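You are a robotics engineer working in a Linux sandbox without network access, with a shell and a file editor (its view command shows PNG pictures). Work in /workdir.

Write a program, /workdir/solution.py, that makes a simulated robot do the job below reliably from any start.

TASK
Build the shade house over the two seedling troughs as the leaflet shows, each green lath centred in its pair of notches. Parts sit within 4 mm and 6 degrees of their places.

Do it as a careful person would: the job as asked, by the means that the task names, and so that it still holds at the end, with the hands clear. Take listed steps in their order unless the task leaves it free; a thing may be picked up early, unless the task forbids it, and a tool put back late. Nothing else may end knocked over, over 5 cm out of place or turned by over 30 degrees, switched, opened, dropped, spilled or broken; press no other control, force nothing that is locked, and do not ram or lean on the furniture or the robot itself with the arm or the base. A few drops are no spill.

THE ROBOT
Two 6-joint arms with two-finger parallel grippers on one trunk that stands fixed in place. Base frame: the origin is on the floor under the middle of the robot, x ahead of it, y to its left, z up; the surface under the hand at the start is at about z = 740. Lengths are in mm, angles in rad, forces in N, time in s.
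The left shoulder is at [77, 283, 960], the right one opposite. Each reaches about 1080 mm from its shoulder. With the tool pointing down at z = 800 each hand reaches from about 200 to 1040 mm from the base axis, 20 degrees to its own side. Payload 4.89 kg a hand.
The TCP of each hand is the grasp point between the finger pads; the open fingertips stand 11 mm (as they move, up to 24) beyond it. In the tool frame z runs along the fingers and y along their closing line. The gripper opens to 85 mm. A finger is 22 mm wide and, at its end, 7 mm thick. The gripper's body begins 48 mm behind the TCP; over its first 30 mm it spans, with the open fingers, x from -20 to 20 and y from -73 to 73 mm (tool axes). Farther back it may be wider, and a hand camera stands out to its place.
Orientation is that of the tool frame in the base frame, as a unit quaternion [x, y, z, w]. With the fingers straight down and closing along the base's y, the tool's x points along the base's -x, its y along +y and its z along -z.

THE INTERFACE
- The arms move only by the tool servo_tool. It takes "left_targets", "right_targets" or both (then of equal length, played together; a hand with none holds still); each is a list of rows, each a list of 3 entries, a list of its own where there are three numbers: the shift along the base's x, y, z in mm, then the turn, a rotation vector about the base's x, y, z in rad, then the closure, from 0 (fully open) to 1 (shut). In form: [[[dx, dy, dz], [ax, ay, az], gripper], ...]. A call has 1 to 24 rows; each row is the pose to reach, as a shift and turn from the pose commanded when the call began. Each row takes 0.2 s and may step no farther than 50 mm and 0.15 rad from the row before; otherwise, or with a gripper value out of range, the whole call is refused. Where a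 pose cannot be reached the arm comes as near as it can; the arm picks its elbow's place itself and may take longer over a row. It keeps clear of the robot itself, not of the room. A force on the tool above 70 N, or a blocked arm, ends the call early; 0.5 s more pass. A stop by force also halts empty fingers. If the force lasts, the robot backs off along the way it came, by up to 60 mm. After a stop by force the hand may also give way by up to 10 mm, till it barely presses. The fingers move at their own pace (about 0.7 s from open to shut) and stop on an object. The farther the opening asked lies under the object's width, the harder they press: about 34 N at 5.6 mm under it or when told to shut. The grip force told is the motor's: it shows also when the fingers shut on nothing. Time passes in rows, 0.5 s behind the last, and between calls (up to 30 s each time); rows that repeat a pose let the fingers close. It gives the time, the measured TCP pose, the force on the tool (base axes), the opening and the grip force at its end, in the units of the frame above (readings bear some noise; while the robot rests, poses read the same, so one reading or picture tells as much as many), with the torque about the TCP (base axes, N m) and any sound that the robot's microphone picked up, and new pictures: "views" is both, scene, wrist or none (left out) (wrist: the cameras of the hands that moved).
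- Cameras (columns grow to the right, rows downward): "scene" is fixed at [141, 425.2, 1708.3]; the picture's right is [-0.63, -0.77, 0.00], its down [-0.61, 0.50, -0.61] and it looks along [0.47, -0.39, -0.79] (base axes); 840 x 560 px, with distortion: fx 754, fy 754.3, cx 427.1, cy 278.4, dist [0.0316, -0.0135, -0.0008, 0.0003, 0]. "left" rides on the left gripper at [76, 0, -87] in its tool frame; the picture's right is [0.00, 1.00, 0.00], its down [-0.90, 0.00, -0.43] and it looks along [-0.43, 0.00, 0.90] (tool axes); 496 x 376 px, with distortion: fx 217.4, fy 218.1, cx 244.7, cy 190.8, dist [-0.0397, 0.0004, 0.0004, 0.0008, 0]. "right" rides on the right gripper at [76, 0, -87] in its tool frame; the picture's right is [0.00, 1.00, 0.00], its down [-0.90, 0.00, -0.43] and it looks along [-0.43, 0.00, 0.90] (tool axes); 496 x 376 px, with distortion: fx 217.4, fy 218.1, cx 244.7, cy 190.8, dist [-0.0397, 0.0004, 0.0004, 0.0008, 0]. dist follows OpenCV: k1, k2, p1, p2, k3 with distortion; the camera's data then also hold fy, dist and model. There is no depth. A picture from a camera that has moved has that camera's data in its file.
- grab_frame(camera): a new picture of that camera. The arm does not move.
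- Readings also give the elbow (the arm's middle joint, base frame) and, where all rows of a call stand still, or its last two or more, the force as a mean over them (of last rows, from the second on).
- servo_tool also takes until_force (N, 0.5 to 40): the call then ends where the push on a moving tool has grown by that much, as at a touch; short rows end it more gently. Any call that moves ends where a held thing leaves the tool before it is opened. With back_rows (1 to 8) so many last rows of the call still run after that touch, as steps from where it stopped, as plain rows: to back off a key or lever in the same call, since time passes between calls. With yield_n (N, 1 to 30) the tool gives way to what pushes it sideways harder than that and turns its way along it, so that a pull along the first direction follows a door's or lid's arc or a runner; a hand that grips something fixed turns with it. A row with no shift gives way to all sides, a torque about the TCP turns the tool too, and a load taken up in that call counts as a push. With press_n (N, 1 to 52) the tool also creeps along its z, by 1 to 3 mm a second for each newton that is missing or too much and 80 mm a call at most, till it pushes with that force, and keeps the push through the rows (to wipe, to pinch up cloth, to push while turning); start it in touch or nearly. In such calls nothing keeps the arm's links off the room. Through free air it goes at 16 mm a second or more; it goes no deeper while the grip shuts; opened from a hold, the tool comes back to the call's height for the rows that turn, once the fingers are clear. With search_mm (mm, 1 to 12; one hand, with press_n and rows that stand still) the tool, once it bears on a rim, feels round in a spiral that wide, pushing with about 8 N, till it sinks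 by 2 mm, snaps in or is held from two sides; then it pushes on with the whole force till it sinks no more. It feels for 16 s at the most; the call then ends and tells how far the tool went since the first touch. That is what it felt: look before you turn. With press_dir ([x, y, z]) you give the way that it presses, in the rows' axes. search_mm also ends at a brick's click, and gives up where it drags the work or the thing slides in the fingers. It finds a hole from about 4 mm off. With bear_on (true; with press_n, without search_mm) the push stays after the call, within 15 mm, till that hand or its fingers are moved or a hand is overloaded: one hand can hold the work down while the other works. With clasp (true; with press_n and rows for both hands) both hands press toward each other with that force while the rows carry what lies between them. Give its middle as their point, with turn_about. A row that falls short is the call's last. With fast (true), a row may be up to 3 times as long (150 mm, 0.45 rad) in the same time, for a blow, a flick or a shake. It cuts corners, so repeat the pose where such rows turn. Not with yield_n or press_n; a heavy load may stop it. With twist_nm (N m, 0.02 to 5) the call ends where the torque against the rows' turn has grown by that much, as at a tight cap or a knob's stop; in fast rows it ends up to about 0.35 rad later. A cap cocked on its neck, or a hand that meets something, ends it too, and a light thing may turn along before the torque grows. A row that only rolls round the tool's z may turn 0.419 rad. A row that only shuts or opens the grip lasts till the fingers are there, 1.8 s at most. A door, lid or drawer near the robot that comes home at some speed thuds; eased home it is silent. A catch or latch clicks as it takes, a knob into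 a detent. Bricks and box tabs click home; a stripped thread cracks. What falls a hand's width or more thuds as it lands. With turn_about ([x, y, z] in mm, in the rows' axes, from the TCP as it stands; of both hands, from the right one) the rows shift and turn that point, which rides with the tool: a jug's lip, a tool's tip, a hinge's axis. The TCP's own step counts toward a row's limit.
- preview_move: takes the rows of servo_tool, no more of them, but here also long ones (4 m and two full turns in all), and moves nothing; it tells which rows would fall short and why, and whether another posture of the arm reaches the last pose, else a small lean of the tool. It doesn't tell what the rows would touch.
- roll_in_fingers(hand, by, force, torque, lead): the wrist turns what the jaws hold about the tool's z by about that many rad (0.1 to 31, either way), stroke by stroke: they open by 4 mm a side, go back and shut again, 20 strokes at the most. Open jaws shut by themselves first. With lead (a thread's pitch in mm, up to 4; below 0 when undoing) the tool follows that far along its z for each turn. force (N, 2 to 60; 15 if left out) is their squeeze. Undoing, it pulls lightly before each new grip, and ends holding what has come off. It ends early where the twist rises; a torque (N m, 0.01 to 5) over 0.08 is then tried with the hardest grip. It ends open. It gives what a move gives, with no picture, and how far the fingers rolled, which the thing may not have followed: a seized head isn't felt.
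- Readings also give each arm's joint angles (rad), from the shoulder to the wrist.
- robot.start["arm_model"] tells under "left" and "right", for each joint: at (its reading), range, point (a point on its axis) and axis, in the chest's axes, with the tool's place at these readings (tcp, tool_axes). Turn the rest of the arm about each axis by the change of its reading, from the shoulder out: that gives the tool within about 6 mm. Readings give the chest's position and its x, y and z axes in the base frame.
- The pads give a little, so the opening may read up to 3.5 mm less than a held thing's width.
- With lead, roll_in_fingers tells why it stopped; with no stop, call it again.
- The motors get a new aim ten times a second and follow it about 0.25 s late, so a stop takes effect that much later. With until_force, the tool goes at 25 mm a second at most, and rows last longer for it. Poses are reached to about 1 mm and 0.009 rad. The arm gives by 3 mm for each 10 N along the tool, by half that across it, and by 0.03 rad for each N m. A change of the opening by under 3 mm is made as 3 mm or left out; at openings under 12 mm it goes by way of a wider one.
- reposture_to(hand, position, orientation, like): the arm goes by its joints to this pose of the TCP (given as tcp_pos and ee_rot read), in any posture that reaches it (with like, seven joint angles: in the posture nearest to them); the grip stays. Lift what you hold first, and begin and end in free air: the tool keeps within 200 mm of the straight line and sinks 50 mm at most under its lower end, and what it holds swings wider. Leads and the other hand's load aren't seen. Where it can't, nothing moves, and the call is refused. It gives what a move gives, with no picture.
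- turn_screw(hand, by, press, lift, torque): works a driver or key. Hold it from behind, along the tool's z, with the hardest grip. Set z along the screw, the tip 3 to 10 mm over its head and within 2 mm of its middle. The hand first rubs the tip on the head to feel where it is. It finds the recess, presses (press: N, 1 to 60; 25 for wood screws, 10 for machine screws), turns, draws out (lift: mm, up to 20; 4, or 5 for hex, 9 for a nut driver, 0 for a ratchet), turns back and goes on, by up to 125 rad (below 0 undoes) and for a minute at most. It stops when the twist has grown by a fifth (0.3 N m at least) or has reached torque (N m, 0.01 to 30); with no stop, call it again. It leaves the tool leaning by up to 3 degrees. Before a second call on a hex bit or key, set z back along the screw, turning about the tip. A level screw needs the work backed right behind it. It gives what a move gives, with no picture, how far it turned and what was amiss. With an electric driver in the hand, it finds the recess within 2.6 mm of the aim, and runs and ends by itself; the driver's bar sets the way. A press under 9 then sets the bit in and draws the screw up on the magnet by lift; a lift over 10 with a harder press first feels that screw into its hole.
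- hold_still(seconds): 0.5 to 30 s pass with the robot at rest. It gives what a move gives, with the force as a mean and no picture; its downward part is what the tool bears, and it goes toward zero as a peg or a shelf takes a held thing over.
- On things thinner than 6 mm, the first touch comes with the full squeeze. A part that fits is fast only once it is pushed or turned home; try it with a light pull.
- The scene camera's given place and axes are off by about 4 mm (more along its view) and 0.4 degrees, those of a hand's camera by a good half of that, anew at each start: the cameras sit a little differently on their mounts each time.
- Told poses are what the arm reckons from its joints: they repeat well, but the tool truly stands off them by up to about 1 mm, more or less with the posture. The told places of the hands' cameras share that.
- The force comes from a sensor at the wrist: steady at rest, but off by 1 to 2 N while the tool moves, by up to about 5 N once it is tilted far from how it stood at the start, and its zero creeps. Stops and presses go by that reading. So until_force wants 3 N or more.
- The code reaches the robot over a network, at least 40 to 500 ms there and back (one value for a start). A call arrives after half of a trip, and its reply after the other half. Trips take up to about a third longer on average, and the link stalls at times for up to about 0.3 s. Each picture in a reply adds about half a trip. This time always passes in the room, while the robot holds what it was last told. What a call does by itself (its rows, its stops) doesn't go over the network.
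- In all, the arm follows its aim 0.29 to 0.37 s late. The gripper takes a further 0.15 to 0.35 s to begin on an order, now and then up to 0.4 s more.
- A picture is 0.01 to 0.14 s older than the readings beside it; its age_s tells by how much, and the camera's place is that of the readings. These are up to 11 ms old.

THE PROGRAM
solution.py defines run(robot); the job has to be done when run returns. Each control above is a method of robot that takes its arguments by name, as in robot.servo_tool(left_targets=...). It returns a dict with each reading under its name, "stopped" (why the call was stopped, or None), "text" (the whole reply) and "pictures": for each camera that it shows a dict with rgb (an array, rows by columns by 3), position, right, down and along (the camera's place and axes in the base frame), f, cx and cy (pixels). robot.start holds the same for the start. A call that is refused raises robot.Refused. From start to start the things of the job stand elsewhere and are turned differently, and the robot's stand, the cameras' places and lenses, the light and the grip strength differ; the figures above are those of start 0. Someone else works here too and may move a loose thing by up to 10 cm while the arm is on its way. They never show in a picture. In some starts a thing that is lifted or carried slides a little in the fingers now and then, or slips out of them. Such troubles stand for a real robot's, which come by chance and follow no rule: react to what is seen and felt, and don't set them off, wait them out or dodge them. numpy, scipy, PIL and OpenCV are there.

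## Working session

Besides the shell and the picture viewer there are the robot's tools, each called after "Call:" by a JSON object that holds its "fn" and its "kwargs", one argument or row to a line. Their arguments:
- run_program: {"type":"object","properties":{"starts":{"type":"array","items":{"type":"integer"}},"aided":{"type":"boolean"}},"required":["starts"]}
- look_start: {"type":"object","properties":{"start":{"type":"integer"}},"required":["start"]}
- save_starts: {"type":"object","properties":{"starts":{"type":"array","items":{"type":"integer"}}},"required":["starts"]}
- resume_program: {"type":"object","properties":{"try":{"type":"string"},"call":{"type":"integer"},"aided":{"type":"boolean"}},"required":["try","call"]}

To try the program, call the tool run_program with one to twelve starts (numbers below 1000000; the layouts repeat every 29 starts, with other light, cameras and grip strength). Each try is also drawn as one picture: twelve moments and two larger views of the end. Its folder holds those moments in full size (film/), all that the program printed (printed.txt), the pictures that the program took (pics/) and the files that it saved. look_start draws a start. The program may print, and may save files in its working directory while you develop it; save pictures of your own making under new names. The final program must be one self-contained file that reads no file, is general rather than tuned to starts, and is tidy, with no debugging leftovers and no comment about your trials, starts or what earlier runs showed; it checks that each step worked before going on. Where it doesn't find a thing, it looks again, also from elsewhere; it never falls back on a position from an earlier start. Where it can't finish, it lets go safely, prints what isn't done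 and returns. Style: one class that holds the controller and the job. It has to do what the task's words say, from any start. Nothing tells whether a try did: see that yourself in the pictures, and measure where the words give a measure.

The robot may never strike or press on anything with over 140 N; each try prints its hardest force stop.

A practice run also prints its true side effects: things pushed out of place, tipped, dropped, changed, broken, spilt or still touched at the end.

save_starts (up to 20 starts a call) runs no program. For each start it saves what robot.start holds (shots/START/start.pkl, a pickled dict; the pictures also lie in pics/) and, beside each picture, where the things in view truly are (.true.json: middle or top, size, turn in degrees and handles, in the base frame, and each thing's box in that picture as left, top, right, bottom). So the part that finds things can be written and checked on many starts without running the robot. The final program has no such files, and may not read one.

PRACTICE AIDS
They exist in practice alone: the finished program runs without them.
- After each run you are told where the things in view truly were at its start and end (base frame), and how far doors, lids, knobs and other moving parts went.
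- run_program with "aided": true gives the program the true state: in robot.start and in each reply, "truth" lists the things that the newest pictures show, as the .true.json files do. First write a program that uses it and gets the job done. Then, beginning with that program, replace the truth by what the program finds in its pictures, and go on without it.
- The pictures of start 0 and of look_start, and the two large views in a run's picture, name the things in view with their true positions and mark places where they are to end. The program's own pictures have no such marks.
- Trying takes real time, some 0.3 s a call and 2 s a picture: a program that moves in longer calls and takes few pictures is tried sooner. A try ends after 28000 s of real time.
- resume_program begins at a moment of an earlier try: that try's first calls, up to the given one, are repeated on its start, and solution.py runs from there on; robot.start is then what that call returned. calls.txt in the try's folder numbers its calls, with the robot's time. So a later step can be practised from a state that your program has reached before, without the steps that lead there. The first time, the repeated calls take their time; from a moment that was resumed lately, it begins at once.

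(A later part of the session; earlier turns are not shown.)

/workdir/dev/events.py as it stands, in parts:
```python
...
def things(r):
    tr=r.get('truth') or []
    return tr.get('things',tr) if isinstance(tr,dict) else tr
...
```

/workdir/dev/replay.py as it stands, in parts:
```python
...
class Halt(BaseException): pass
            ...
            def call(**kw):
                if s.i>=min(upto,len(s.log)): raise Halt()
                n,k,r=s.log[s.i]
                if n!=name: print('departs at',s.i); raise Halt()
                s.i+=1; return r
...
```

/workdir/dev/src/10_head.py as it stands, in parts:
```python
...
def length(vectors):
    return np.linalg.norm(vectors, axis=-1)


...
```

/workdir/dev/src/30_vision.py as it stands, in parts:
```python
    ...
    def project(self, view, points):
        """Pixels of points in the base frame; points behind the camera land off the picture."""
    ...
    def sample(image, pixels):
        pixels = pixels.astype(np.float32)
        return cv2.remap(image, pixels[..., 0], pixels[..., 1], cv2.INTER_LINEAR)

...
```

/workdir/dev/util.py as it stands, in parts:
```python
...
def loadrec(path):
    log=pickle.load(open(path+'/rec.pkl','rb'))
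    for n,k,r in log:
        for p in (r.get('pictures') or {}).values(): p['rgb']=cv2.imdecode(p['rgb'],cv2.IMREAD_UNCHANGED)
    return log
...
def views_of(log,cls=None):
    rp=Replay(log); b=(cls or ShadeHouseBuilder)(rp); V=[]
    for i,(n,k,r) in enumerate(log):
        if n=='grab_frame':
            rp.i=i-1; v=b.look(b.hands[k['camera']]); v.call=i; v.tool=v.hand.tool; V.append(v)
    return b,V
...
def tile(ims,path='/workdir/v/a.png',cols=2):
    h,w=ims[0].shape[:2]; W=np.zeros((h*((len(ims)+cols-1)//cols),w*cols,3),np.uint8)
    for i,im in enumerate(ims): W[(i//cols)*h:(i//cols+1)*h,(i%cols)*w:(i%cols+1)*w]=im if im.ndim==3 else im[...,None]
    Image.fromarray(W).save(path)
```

```bash
cd /workdir && cat > dev/story.py <<'EOF'
import sys,re
for run in sys.argv[1:]:
    out=[]
    for l in open(run+'/notes.txt'):
        m=re.match(r'\[(\d+)\]\s+(\w+)(.*)',l)
        if not m: out.append(l.strip()[:80]); continue
        n,w,rest=int(m[1]),m[2],m[3]; v=[float(x) for x in re.findall(r'-?\d+\.?\d*(?:e[-+]\d+)?',rest)]; t=rest.split()
        if w=='take': out.append(f"\n[{n}]T{t[0][:2]}{t[1][0].upper()}{t[2]}@{v[1]:.0f},{v[2]:.0f},{v[3]:.0f}")
        elif w=='found' and out: out.append(f"F{t[0][:2]}@{v[0]:.0f},{v[1]:.0f},{v[2]:.0f}"+(f"^{v[5]:.2f}" if .02<abs(v[5])<.999 else '')+(f"r{v[8]:.2f}" if v[8]<.99 and t[0]!='post' else ''))
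        elif w=='DROP': out.append('DROP')
        elif w=='felt' and abs(v[0])>1.9: out.append(f"f{v[0]}")
        elif w=='grip' and (v[0]<.6 or max(map(abs,v[2:]))>3): out.append(f"g{v[0]}({v[2]:.0f},{v[4]:.0f},{v[6]:.0f}d)")
        elif w=='misfit' and max(map(abs,v[:-1]))>2: out.append(f"m{max(map(abs,v[:-1]))}/{v[-1]}")
        elif w=='put': out.append(f"p{v[0]}")
        elif w in('PRINT','STOP','push') and 'slipped' not in rest and 'left the tool' not in rest: out.append(f'<{n}'+rest.replace('Setback: ','')[:44]+'>')
        elif w=='STOP': out.append('SLIP')
    lines=[l.strip() for l in ' '.join(out).split('\n') if l.strip()]
    print('==',run,'\n'+'\n'.join(l[:330] for l in lines if not re.fullmatch(r'\[\d+\]T\S+ p(0\.[6-9]\d?|1\.0)',l)))
EOF
python dev/story.py runs/013_start142 runs/013_start143 runs/013_start149 runs/013_start152 runs/013_start146 runs/013_start155
```

```text
== runs/013_start142 
[76]TtrL0.4@600,297,765 DROP SLIP Ftr@612,267,765
[130]TpoL2.9@775,268,824 DROP SLIP
[212]TpoL3.3@775,208,824 DROP SLIP Fpo@790,-154,778^0.30
[267]TpoL0.3@775,328,824 DROP SLIP Fpo@742,-171,778^0.11
[340]TpoL0.7@773,387,824 p0.79 <497 A post is not to be found.> <498 Not done: 1 x post, 2 x beam, 6 x lath>
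== runs/013_start143 
<58 something has been moved> Ftr@636,312,768
[87]TtrL0.4@635,312,768 DROP SLIP Ftr@622,314,768
[157]TpoL1.2@725,328,826 DROP SLIP Fpo@828,191,750
[192]TpoL14.3@826,191,750 f12.5 p0.82 m5.7/3.6 Fpo@750,-124,829
[257]TpoL0.4@724,388,827 DROP SLIP
[351]TpoL0.7@724,208,826 f13.2 f13.2 g0.69(-2,-4,-0d) f16.0 f3.4 p0.83 Fpo@588,-161,770^-0.16
[465]TlaR0.8@645,-270,757 DROP SLIP Fla@644,-293,760r0.00
[499]TlaR13.2@644,-292,760 Fla@508,-2,759r0.07
[538]TlaL10.9@509,-2,761 SLIP Fla@507,-2,761r0.00
[571]TlaR10.9@507,-2,761 Fla@510,-34,759r0.08
[609]TlaL10.9@511,-34,761 Fla@664,148,761r0.00
[648]TlaL21.7@663,148,761 Fla@503,64,758
[740]TlaR0.2@672,-225,757 DROP SLIP Fla@671,-224,757
[813]TlaR1.7@645,-182,757 p0.95 <839 The shade house is built.>
== runs/013_start149 
[76]TtrL0.4@709,365,762 g0.96(-2,5,0d) p0.9
[95]TpoL0.2@622,437,825 DROP SLIP
[213]TpoL0.2@624,377,825 p0.76 <365 A post is not to be found.> <366 Not done: 1 x post, 2 x beam, 6 x lath>
== runs/013_start152 
<59 something has been moved> Ftr@542,397,766
[128]TpoL1.3@776,318,824 DROP SLIP Fpo@775,318,825
[161]TpoL1.5@774,318,825 g0.84(0,5,0d) p0.91
[182]TpoL0.0@775,258,825 DROP SLIP Fpo@673,234,762
[215]TpoL13.7@673,234,762 SLIP Fpo@675,235,762
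[246]TpoL13.8@675,235,762 g0.57(0,0,0d) f11.6 p0.91
[308]TbeL1.9@600,49,761 DROP SLIP Fbe@584,58,761r-1.00
[342]TbeL18.4@584,57,761 Fbe@568,-68,761r-1.00
[378]TbeR18.5@567,-69,761 Fbe@568,-40,760r-1.00
[414]TbeR18.2@567,-39,761 Fbe@568,-69,761r-1.00
[449]TbeR18.4@568,-70,761 Fbe@567,-98,760r-1.00 <488 something has been moved> Fbe@557,-42,760r-1.00
[517]TbeL18.9@557,-40,761 Fbe@567,-98,761r-1.00
[552]TbeL19.0@567,-98,761 Fbe@568,-98,761r-1.00
[589]TbeR19.6@568,-98,761 Fbe@567,-67,761r-1.00
[628]TbeR19.2@566,-67,761 Fbe@565,-39,761r-1.00
[664]TbeR19.2@565,-40,761 Fbe@565,-68,761r-1.00
[700]TbeR19.5@564,-69,761 Fbe@568,-101,761r-1.00
[739]TbeR19.6@568,-100,761 Fbe@567,-68,761r-1.00
[775]TbeL19.5@567,-67,761 Fbe@587,222,761r-1.00
[813]TbeL20.0@587,222,762 Fbe@585,222,762r-1.00
[850]TbeL20.4@585,222,762 Fbe@568,-40,761r-1.00
[886]TbeL19.2@568,-40,761 Fbe@571,-40,761r-1.00
[925]TbeL19.7@571,-40,761 SLIP Fbe@572,-38,761r-1.00
[958]TbeL19.7@572,-38,761 Fbe@571,-70,761r-1.00
[997]TbeL19.8@570,-69,761 Fbe@583,165,761r-1.00
[1036]TbeL19.4@582,164,761 Fbe@586,193,761r-1.00
[1076]TbeL19.8@586,193,761 Fbe@568,-97,761r-1.00
[1115]TbeR19.9@567,-98,761 Fbe@566,-96,760r-1.00
[1152]TbeR19.8@565,-96,761 Fbe@566,-97,761r-1.00
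[1193]TbeL20.3@567,-97,761 Fbe@566,-68,761r-1.00
[1233]TbeR19.9@566,-69,761 SLIP Fbe@563,-67,761r-1.00
[1265]TbeR20.3@562,-67,761 Fbe@608,47,760r-1.00
[1301]TbeR19.8@607,47,761 Fbe@567,-40,761r-1.00
[1336]TbeR19.9@567,-40,761 Fbe@568,-69,761r-1.00
[1376]TbeL20.7@567,-68,761 Fbe@568,-98,761r-1.00
[1412]TbeL20.7@568,-98,761 Fbe@568,-68,761r-1.00
[1450]TbeL20.7@567,-69,761 SLIP Fbe@590,-94,766r0.81
[1518]TlaL1.0@695,-176,758 p0.95 <1538 something has been moved>
[1545]TlaR1.4@695,-220,757 g0.92(1,3,2d) p0.98
[1563]TlaR0.6@694,-308,758 g0.97(0,4,3d) p0.97
[1620]TlaR0.8@702,-133,758 p1.0 <1652 The shade house is built.>
== runs/013_start146 
[141]TpoL0.6@725,338,825 f13.0 p0.8
[183]TbeL1.8@496,-52,760 DROP SLIP Fbe@576,-36,760r-1.00 <214 there is no way to take a beam> Fbe@548,-52,760 Fbe@575,-36,760r-1.00 <262 there is no way to take a beam> Fbe@548,-52,760 Fbe@575,-36,760r-1.00 <311 there is no way to take a beam> Fbe@548,-52,760 Fbe@575,-36,760r-1.00 <359 there is no way to take a beam> Fbe@548,-52
== runs/013_start155 
[57]TtrL0.6@523,397,767 DROP SLIP
[136]TtrL0.8@635,348,767 p0.97 <289 A trough is not to be found.> <290 Not done: 1 x trough, 4 x post, 2 x beam, 6>
```

```bash
cd /workdir && cat > dev/crop.py <<'EOF'
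"""crop.py RUN:key:after ... : crops round a stray part (by truth) in the pictures after a call."""
from events import *
ims=[]
for spec in sys.argv[1:]:
    run,key,a,x,y,z=spec.split(':'); log=loadrec('runs/'+run); b,V=views_of(log); n=0; c=np.array([x,y,z],float)
    for v in V:
        if v.call<int(a) or n>=4: continue
        px=b.project(v,c)
        if not(30<px[0]<466 and 30<px[1]<346) or b.sample(v.clear,px[None,None])[0,0]<.5: continue
        im=cv2.getRectSubPix(np.clip(v.image,0,255).astype(np.uint8),(150,150),tuple(map(float,px))); im=cv2.resize(im,None,fx=2,fy=2,interpolation=cv2.INTER_CUBIC)
        t=[t for t in things(log[v.call][2]) if key in t['name'] and length(t['centre']-c)<9]
        cv2.putText(im,f"{run[-3:]} {v.call} {t[0]['yaw'] if t else ''} {t[0]['tilt'] if t else ''}",(3,14),0,0.5,(255,0,0),1); ims.append(im); n+=1
    while len(ims)%4: ims.append(np.zeros((300,300,3),np.uint8))
tile(ims,cols=4)
EOF
python dev/crop.py 013_start155:trough:60:562:280:771 013_start149:post:100:631:170:781 013_start142:post:135:998:274:749; grep "judge post" runs/013_start149/notes.txt | awk -F'[][]' '$2>100 && $2<160' | cut -c1-80 | awk '$6>0.4 || $5>0.4' | head -20; grep "found leaf" runs/013_start142/notes.txt
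```

```text
[113]   judge post False 0.47 101 0.74 [633.3 183.8 779.2]
[113]   judge post False 0.34 63 0.82 [629.5 188.5 781. ]
[113]   judge post False 0.48 105 0.74 [633.3 183.8 779.1]
[113]   judge post False 0.32 54 0.79 [618.5 242.9 771.7]
[113]   judge post False 0.15 6 0.6 [951.2 436.2 764. ]
[113]   judge post False 0.13 5 0.59 [962.1 447.5 751.3]
[113]   judge post False 0.24 21 0.55 [730.8 533.8 838.1]
[113]   judge post False 0.21 22 0.59 [704.9 470.9 873.6]
[113]   judge post False 0.23 10 0.59 [933.5 422.9 780.2]
[113]   judge post False 0.44 74 0.64 [786.3 496.7 742. ]
[113]   judge post False 0.2 18 0.6 [745.1 571.8 800.7]
[113]   judge post False 0.27 38 0.5 [810.1 284.1 907.6]
[113]   judge post False 0.28 21 0.59 [764.6 609.7 777.8]
[113]   judge post False 0.26 34 0.56 [749.1 351.3 862. ]
[113]   judge post False 0.17 10 0.61 [916.6 388.4 804. ]
[113]   judge post True 0.17 29 1.0 [648.1 -74.  825.7]
[113]   judge post False 0.34 54 1.0 [654.4 -81.3 828.9]
[113]   judge post True 0.35 54 1.0 [648.6 169.7 825.5]
[113]   judge post False 0.39 63 1.0 [654.7 167.5 832.6]
[113]   judge post True 0.17 19 1.0 [508.7 -73.7 825.6]
[16] found leaflet [ 997.8 -134.2  868.2] [-0.16 -0.99  0.  ] [-0.87  0.14  0.48]
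[51] found leaflet [1002.5 -138.2  873.1] [-0.16 -0.99 -0.  ] [-0.86  0.14  0.5 ]
```

View /workdir/v/a.png

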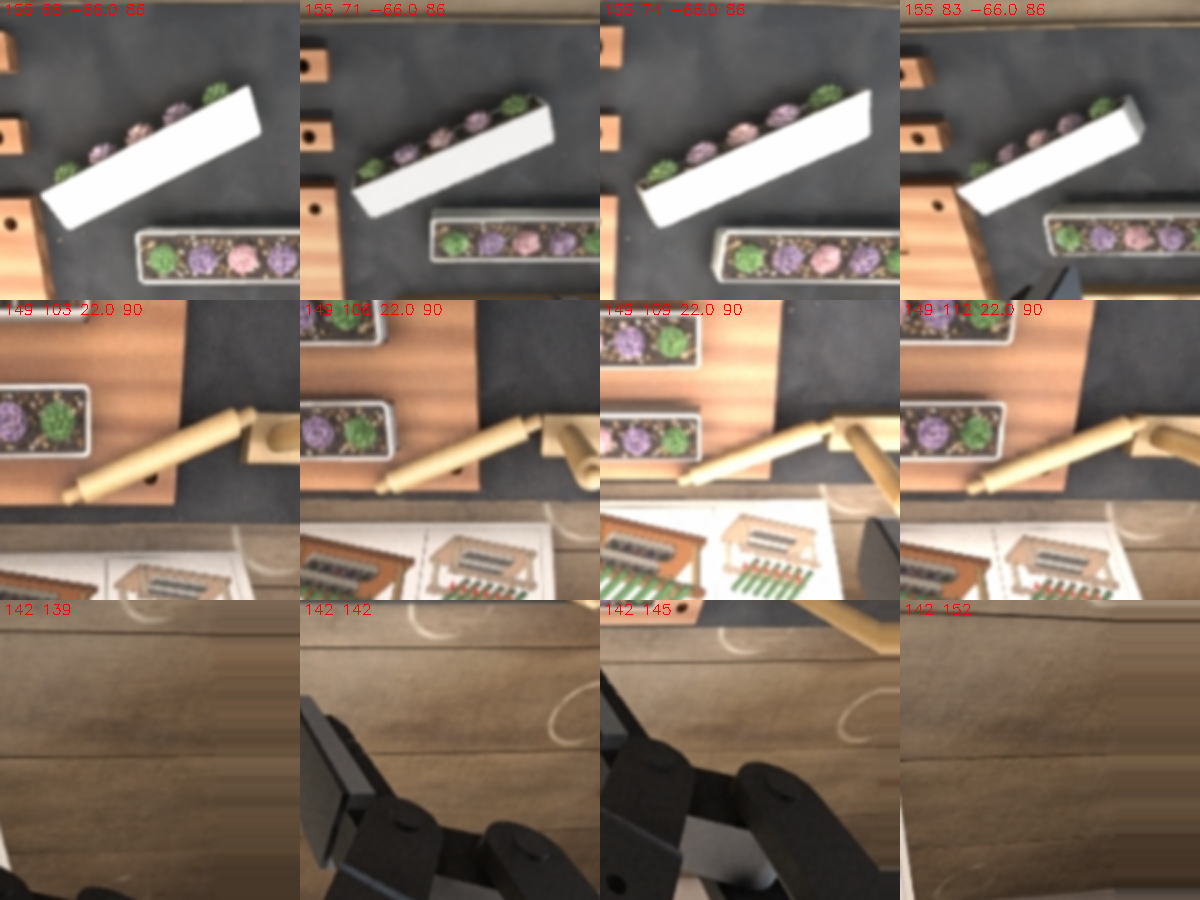

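```bash
cd /workdir && wc -l dev/src/*.py && cat dev/src/10_head.py dev/src/20_arm.py
```

```text
  151 dev/src/10_head.py
  201 dev/src/20_arm.py
  313 dev/src/30_vision.py
  355 dev/src/40_find.py
  157 dev/src/50_plan.py
  261 dev/src/60_job.py
 1438 total
"""Builds the shade house: troughs, posts, beams and laths, in the leaflet's order.

Lengths are in mm. Poses are 4x4 matrices in the base frame. A part's own frame has its
origin in the part's middle, x along its length and z out of its upper face.
"""
import itertools
from types import SimpleNamespace as Record

import cv2
import numpy as np
from scipy.spatial.transform import Rotation

SIDE = {"left": 1, "right": -1}
UPPER_ARM, FOREARM, WRIST_OFFSET, WRIST_LINK, HAND_LENGTH = 425.0, 392.0, 134.0, 100.0, 242.0
CAMERA = (76.0, 0.0, -87.0)
OPEN, RELEASE, HOVER, LIFT, MARGIN = 85.0, 5.5, 65.0, 30.0, 14.0
TABLE_Z, BOARD = 740.0, 12.0
SIZE = {
    "board": (860.0, 320.0, BOARD),
    "rack": (220.0, 30.0, 18.0),
    "leaflet": (420.0, 297.0, 2.0),
    "floor": (280.0, 176.0, 20.0),
    "trough": (160.0, 40.0, 30.0),
    "post": (138.0, 18.0, 18.0),
    "beam": (280.0, 22.0, 18.0),
    "lath": (200.0, 16.0, 11.0),
}
HOLE_X, HOLE_Y, RECESS_Y = 122.0, 70.0, 38.0
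RECESS_DEPTH, NOTCH_DEPTH, PLANT_HEIGHT = 6.0, 6.0, 10.0
TENON, TENON_RADIUS, CHAMFER = 14.0, 5.0, 2.0
SEAT_DEPTH = {"trough": RECESS_DEPTH, "post": TENON, "beam": TENON, "lath": NOTCH_DEPTH}
# Where to feel for a seat, one attempt after the other: mm along and across the part.
NUDGES = ((0, 0), (0, 0), (0, 1.4), (0, -1.4), (1.3, 0), (-1.3, 0), (0, 2.8), (0, -2.8))
NOTCHES = (np.arange(6) - 2.5) * 220 / 6
RACK_ON_BOARD = (-300.0, 100.0, 15.0)
RACK_HOLES = (-90.0, -30.0, 30.0, 90.0)
LEAFLET_LEAN = 62.0
# Heights over the table at which a stray part may have come to lie.
RESTS = (0, 12, 30, 55, 85, 120, 160)
# Each kind's colour as log(red / green), log(blue / green) and how far it may stray.
COLOUR = {
    "board": (0.02, 0.0, 0.07),
    "leaflet": (0.02, -0.04, 0.07),
    "rack": (0.12, -0.25, 0.10),
    "floor": (0.29, -0.27, 0.07),
    "trough": (0.19, 0.12, 0.11),
    "post": (0.19, -0.34, 0.06),
    "beam": (0.30, -0.29, 0.07),
    "lath": (-0.28, -0.32, 0.11),
}
# Colour casts of a camera to try, in the same terms, until it has seen the floor.
CASTS = ((0.0, 0.0), (-0.15, 0.1), (0.15, -0.1), (-0.1, -0.1), (0.1, 0.1))
# The table top about the middle of the work; walls stand behind it and beside it.
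TABLE_X, TABLE_Y, CELL = (-270.0, 430.0), (-680.0, 680.0), 2.5
UP = np.array([0.0, 0.0, 1.0])
TOOL_DOWN = np.diag([-1.0, 1.0, -1.0, 1.0])


def frame(at=(0, 0, 0), turn=(0, 0, 0)):
    """The pose with this origin and this rotation vector."""
    pose = np.eye(4)
    pose[:3, :3] = cv2.Rodrigues(np.array(turn, float))[0]
    pose[:3, 3] = at
    return pose


def spin(axis, degrees):
    return frame(turn=np.eye(3)["xyz".index(axis)] * np.radians(degrees))


def inverse(pose):
    result = np.eye(4)
    result[:3, :3] = pose[:3, :3].T
    result[:3, 3] = -pose[:3, 3] @ pose[:3, :3]
    return result


def carry(pose, points):
    return points @ pose[:3, :3].T + pose[:3, 3]


def turn_of(pose):
    return Rotation.from_matrix(pose[:3, :3]).as_rotvec()


def length(vectors):
    return np.linalg.norm(vectors, axis=-1)


def unit(vectors):
    return vectors / np.maximum(length(vectors), 1e-9)[..., None]


def raised(pose, height):
    return frame((0, 0, height)) @ pose


def apart(first, second):
    """The distance in mm and the angle in degrees between two poses."""
    return length(first[:3, 3] - second[:3, 3]), np.degrees(length(turn_of(first @ inverse(second))))


def tool_at(place, yaw=0.0, pitch=0.0):
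    """The tool pointing down, pitched toward its camera's side and then turned about the vertical."""
    return frame(place) @ spin("z", yaw) @ spin("y", pitch) @ TOOL_DOWN


def rectangle(x0, x1, y0, y1):
    return [(x0, y0), (x1, y0), (x1, y1), (x0, y1)]


def circle(centre, radius, sides=16):
    """Corners, anticlockwise, of a polygon whose sides touch the circle."""
    angles = np.arange(sides) * 2 * np.pi / sides
    return np.add(centre, np.c_[np.cos(angles), np.sin(angles)] * radius / np.cos(np.pi / sides))


# The turns that leave a part looking the same.
SYMMETRIES = {
    "trough": [spin("z", 0), spin("z", 180)],
    "post": [spin("y", end) @ spin("x", roll) for end in (0, 180) for roll in range(0, 360, 15)],
    "beam": [spin("z", 0), spin("z", 180)],
    "lath": [spin("z", turn) @ spin("x", roll) for turn in (0, 180) for roll in (0, 180)],
}


class ShadeHouseBuilder:
    """Finds the parts with the hand cameras, plans the grips and builds the house.

    A step that goes wrong in a way that another attempt may mend raises RuntimeError.
    """

    def __init__(self, robot):
        self.robot = robot
        self.outlines = {kind: self.build_outline(kind) for kind in SIZE}
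        self.hand_shapes, self.grip_tables = {}, {}
        counts = {"trough": 2, "post": 4, "beam": 2, "lath": 6}
        self.parts = [Record(kind=kind, pose=None, seat=None, last_place=(650.0, 0.0), searches=0, strayed=False)
                      for kind in SIZE for _ in range(counts.get(kind, 1))]
        self.board, self.rack, self.leaflet, self.floor = self.parts[:4]
        self.middle = np.array([650.0, 0.0, TABLE_Z])
        self.seats = []
        self.bumps = 0
        self.hands = {}
        for name, side in SIDE.items():
            base = np.add(robot.start["chest position"], robot.start["arm_model"][name]["point"][0])
            self.hands[name] = Record(name=name, side=side, base=base, opening=OPEN, load=None, grip=None,
                                      width=0.0, parked=False, mounts=[], mount=None, camera_fix=np.eye(4),
                                      cast=(0.0, 0.0), tried=[])
        self.take_readings(robot.start)

    # ---------------------------------------------------------- reach and room

    @staticmethod
    def posture(hand, tools):
        """Where the arm lies for these tool poses, and how awkward that is (inf: out of reach)."""
        tools = np.array(tools).reshape(-1, 4, 4)
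        along = tools[:, :3, 2]
        wrist = tools[:, :3, 3] - HAND_LENGTH * along
        away = (wrist - hand.base)[:, :2]
        heading = np.arctan2(away[:, 1], away[:, 0]) + hand.side * np.arcsin(np.minimum(WRIST_OFFSET / length(away), 1))
        axis = np.c_[-np.sin(heading), np.cos(heading), 0 * heading]
        link = np.cross(along, axis)
        bend, link = length(link), unit(link)
        knuckle = wrist - WRIST_LINK * link
        reach = knuckle + hand.side * WRIST_OFFSET * axis - hand.base
        stretch = length(reach)
        forward = (stretch ** 2 + UPPER_ARM ** 2 - FOREARM ** 2) / (2 * stretch)
        rise = np.sqrt(np.maximum(UPPER_ARM ** 2 - forward ** 2, 0))
        elbow = unit(reach) * forward[:, None] + np.cross(unit(reach), axis) * rise[:, None]
        roll = np.arctan2(np.sum(np.cross(link, tools[:, :3, 0]) * along, 1), -np.sum(link * tools[:, :3, 0], 1))
        across = -np.minimum(hand.side * tools[:, 1, 3], hand.side * wrist[:, 1])
        effort = (np.maximum(stretch - 740, 0) / 35) ** 2 + 0.1 * roll ** 2 + np.maximum(across, 0) / 300
        past = np.max([(stretch - 797) / 15, (220 - stretch) / 30, (0.55 - bend) / 0.12, (np.abs(roll) - 2.75) / 0.25,
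                       (across - 270) / 50], 0)
        effort += np.where(past < 1, 30 * np.maximum(past, 0) ** 2, np.inf)
        joints = [wrist, knuckle] + [hand.base + reach + share * (elbow - reach) for share in (0, 0.25, 0.5)]
        return Record(effort=effort, yaw=heading + roll, joints=np.vstack(joints))

    def robot_spheres(self, hand, tools, gap):
        """Spheres (x, y, z, radius) that cover the hand, wrist and forearm at all these tool poses."""
        shape, joints = self.hand_spheres(gap), self.posture(hand, tools).joints
        return np.vstack([self.swept(shape, tools), np.c_[joints, np.full(len(joints), 62.0)]])

    @staticmethod
    def swept(spheres, poses):
        return np.vstack([np.c_[carry(pose, spheres[:, :3]), spheres[:, 3]] for pose in poses])

    @staticmethod
    def part_spheres(kind):
        x, y, z = np.array(SIZE[kind]) / 2
        radius = min(y, z, 9.0)
        steps = [np.linspace(radius - half, half - radius, min(int(np.ceil(2 * half / radius)) - 1, 36)) for half in (x, y, z)]
        return np.array([(*place, radius) for place in itertools.product(*steps)])

    def clearance(self, spheres, things, enough=40.0):
        """The least distance from the spheres to the table, the walls and the things, up to enough."""
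        low, high = spheres[:, :3] - spheres[:, 3:], spheres[:, :3] + spheres[:, 3:]
        least = min(enough, *(low.min(0) - self.middle)[1:] - (TABLE_Y[0], 0),
                    *(TABLE_X[1], TABLE_Y[1]) - (high.max(0) - self.middle)[:2])
        for pose, half, radius in itertools.chain(*map(self.solids, things)):
            extent = np.abs(pose[:3, :3]) @ half + radius + max(least, 0)
            near = spheres[np.all((low < pose[:3, 3] + extent) & (high > pose[:3, 3] - extent), 1)]
            if len(near):
                beyond = np.abs(carry(inverse(pose), near[:, :3])) - half
                distance = length(np.maximum(beyond, 0)) + np.minimum(beyond.max(1), 0)
                least = min(least, np.min(distance - near[:, 3]) - radius)
        return least

    def between(self, hand, start, goal, stride=45.0):
        """Even steps from start to goal, turning the way round that the wrist allows."""
        ends = []
        for pose, near in zip((start, goal), self.posture(hand, [start, goal]).yaw):
            lean = unit(np.cross(pose[:3, 2], UP)) * np.arccos(np.clip(-pose[2, 2], -1, 1))
            level = frame(turn=-lean) @ pose @ TOOL_DOWN
            yaw = near + (np.arctan2(level[1, 0], level[0, 0]) - near + np.pi) % (2 * np.pi) - np.pi
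            ends.append(np.r_[pose[:3, 3], lean, yaw])
        change = ends[1] - ends[0]
        count = int(max(length(change[:3]) / stride, (length(change[3:6]) + abs(change[6])) / 0.11)) + 1
        steps = np.linspace(*ends, count + 1)[1:]
        return [frame(step[:3], step[3:6]) @ frame(turn=step[6] * UP) @ TOOL_DOWN for step in steps]

    def route(self, hand, start, goal, gap, load=None, grip=None):
        """Corners of the lowest free way up, across and down to the goal; None if there is none."""
        things = [thing for thing in self.things() if thing is not load]

        def room(tools):
            spheres = self.robot_spheres(hand, tools, gap)
            if load is not None:
                spheres = np.vstack([spheres, self.swept(self.part_spheres(load.kind), np.array(tools) @ inverse(grip))])
            return self.clearance(spheres, things, MARGIN + 1)

        def within_reach(tools):
            return np.isfinite(self.posture(hand, tools).effort).all()

        def free(first, second):
            tools = self.between(hand, first, second, 15.0)
            return within_reach(tools) and room(tools) >= MARGIN

        def ladder(end):
            rungs, least = [], min(room([end]) - 2, -1)
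            for height in np.arange(0, max(1160 - end[2, 3], 1), 15.0):
                rung = raised(end, height)
                space = room([rung])
                if height and (space < least or not within_reach(rung)):
                    break
                if space >= MARGIN:
                    rungs.append(rung)
            return rungs

        ladders = [ladder(start), ladder(goal)]
        if not all(ladders):
            return None
        for top in sorted({round(rung[2, 3] / 15) * 15 for rung in ladders[0] + ladders[1]}):
            ends = [min(rungs, key=lambda rung: abs(rung[2, 3] - top)) for rungs in ladders]
            if free(*ends):
                return ends + [goal]
        corners = self.detour(ladders, free)
        return corners and corners + [goal]

    @staticmethod
    def detour(ladders, free):
        """Grows random free steps from two sets of poses till they join; None if they don't."""
        chance = np.random.default_rng(0)
        trees = [[[rung] for rung in rungs] for rungs in ladders]
        for side in (0, 1) * 150:
            way = trees[side][chance.integers(len(trees[side]))]
            place = way[-1][:3, 3]
            step = frame(place + chance.normal((-10, 0, 15), 45), chance.normal(0, 0.1, 3)) @ frame(-place) @ way[-1]
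            if free(way[-1], step):
                trees[side].append(way + [step])
                other = max(trees[1 - side], key=lambda other: 2 * other[-1][2, 3] - sum(apart(other[-1], step)))
                if free(step, other[-1]):
                    return (way + [step] + other[::-1])[::1 - 2 * side]
        return None

    # ------------------------------------------------------------------ moving

    def take_readings(self, reply):
        for name, hand in self.hands.items():
            hand.tool = frame(reply[name + "_tcp_pos"], Rotation.from_quat(reply[name + "_ee_rot"]).as_rotvec())
            hand.gap = reply[name + "_finger_gap"]
            if hand.load is not None:
                hand.load.pose = hand.tool @ inverse(hand.grip)

    def play(self, hand, tools, **options):
        """Sends the tool through these poses and tells whether it was stopped on the way."""
        closure = float(np.clip(1 - hand.opening / OPEN, 0, 1))
        for first in range(0, len(tools), 24):
            rows = [[(tool[:3, 3] - hand.tool[:3, 3]).tolist(), turn_of(tool @ inverse(hand.tool)).tolist(), closure]
                    for tool in tools[first:first + 24]]
            reply = self.robot.servo_tool(**{hand.name + "_targets": rows}, **options)
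            self.take_readings(reply)
            if reply["stopped"] and "force on the tool changed" not in reply["stopped"]:
                self.note("STOP", reply["stopped"])
            self.check_load(hand)
            if reply["stopped"]:
                return True
        return False

    def check_load(self, hand):
        """Notices when the fingers have lost what they held."""
        if hand.load is not None and hand.gap < hand.width - 5:
            part, hand.load = hand.load, None
            self.lose(part)
            raise RuntimeError(f"a {part.kind} slipped out of the fingers")

    def glide(self, hand, goal, stride=45.0):
        """Goes straight to the goal through free air, and back again if it meets something."""
        start = hand.tool
        if self.play(hand, self.between(hand, start, goal, stride)):
            self.bumps += 1
            self.play(hand, self.between(hand, hand.tool, start, 20.0))
            raise RuntimeError("the arm was stopped on its way")

    def feel(self, hand, goal, force, stride=2.5):
        """Creeps to the goal and tells whether the tool touched something first."""
        return self.play(hand, self.between(hand, hand.tool, goal, stride), until_force=force)

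    def set_opening(self, hand, opening):
        if opening != hand.opening:
            hand.opening = opening
            self.play(hand, [hand.tool] * 3)

    def travel(self, hand, goal):
        """Goes round everything to the goal and tells whether it got there."""
        for other in self.hands.values():
            if other is not hand and not other.parked:
                self.park(other)
        hand.parked = False
        return self.follow_route(hand, goal)

    def follow_route(self, hand, goal):
        for _ in range(2):
            corners = self.route(hand, hand.tool, goal, max(hand.gap, hand.opening), hand.load, hand.grip)
            if corners is None:
                return False
            for corner in corners:
                if max(apart(hand.tool, corner)) > (1.5 if corner is goal else 6):
                    self.glide(hand, corner)
            if max(apart(hand.tool, goal)) < 3:
                return True
        return False

    def park(self, hand):
        """Takes the hand up and aside, out of the other arm's way."""
        aside = tool_at((400, 400 * hand.side, 1060))
        if not self.follow_route(hand, aside):
            self.glide(hand, raised(hand.tool, max(40, 1040 - hand.tool[2, 3])), 15.0)
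            self.follow_route(hand, aside)
        hand.parked = True
```

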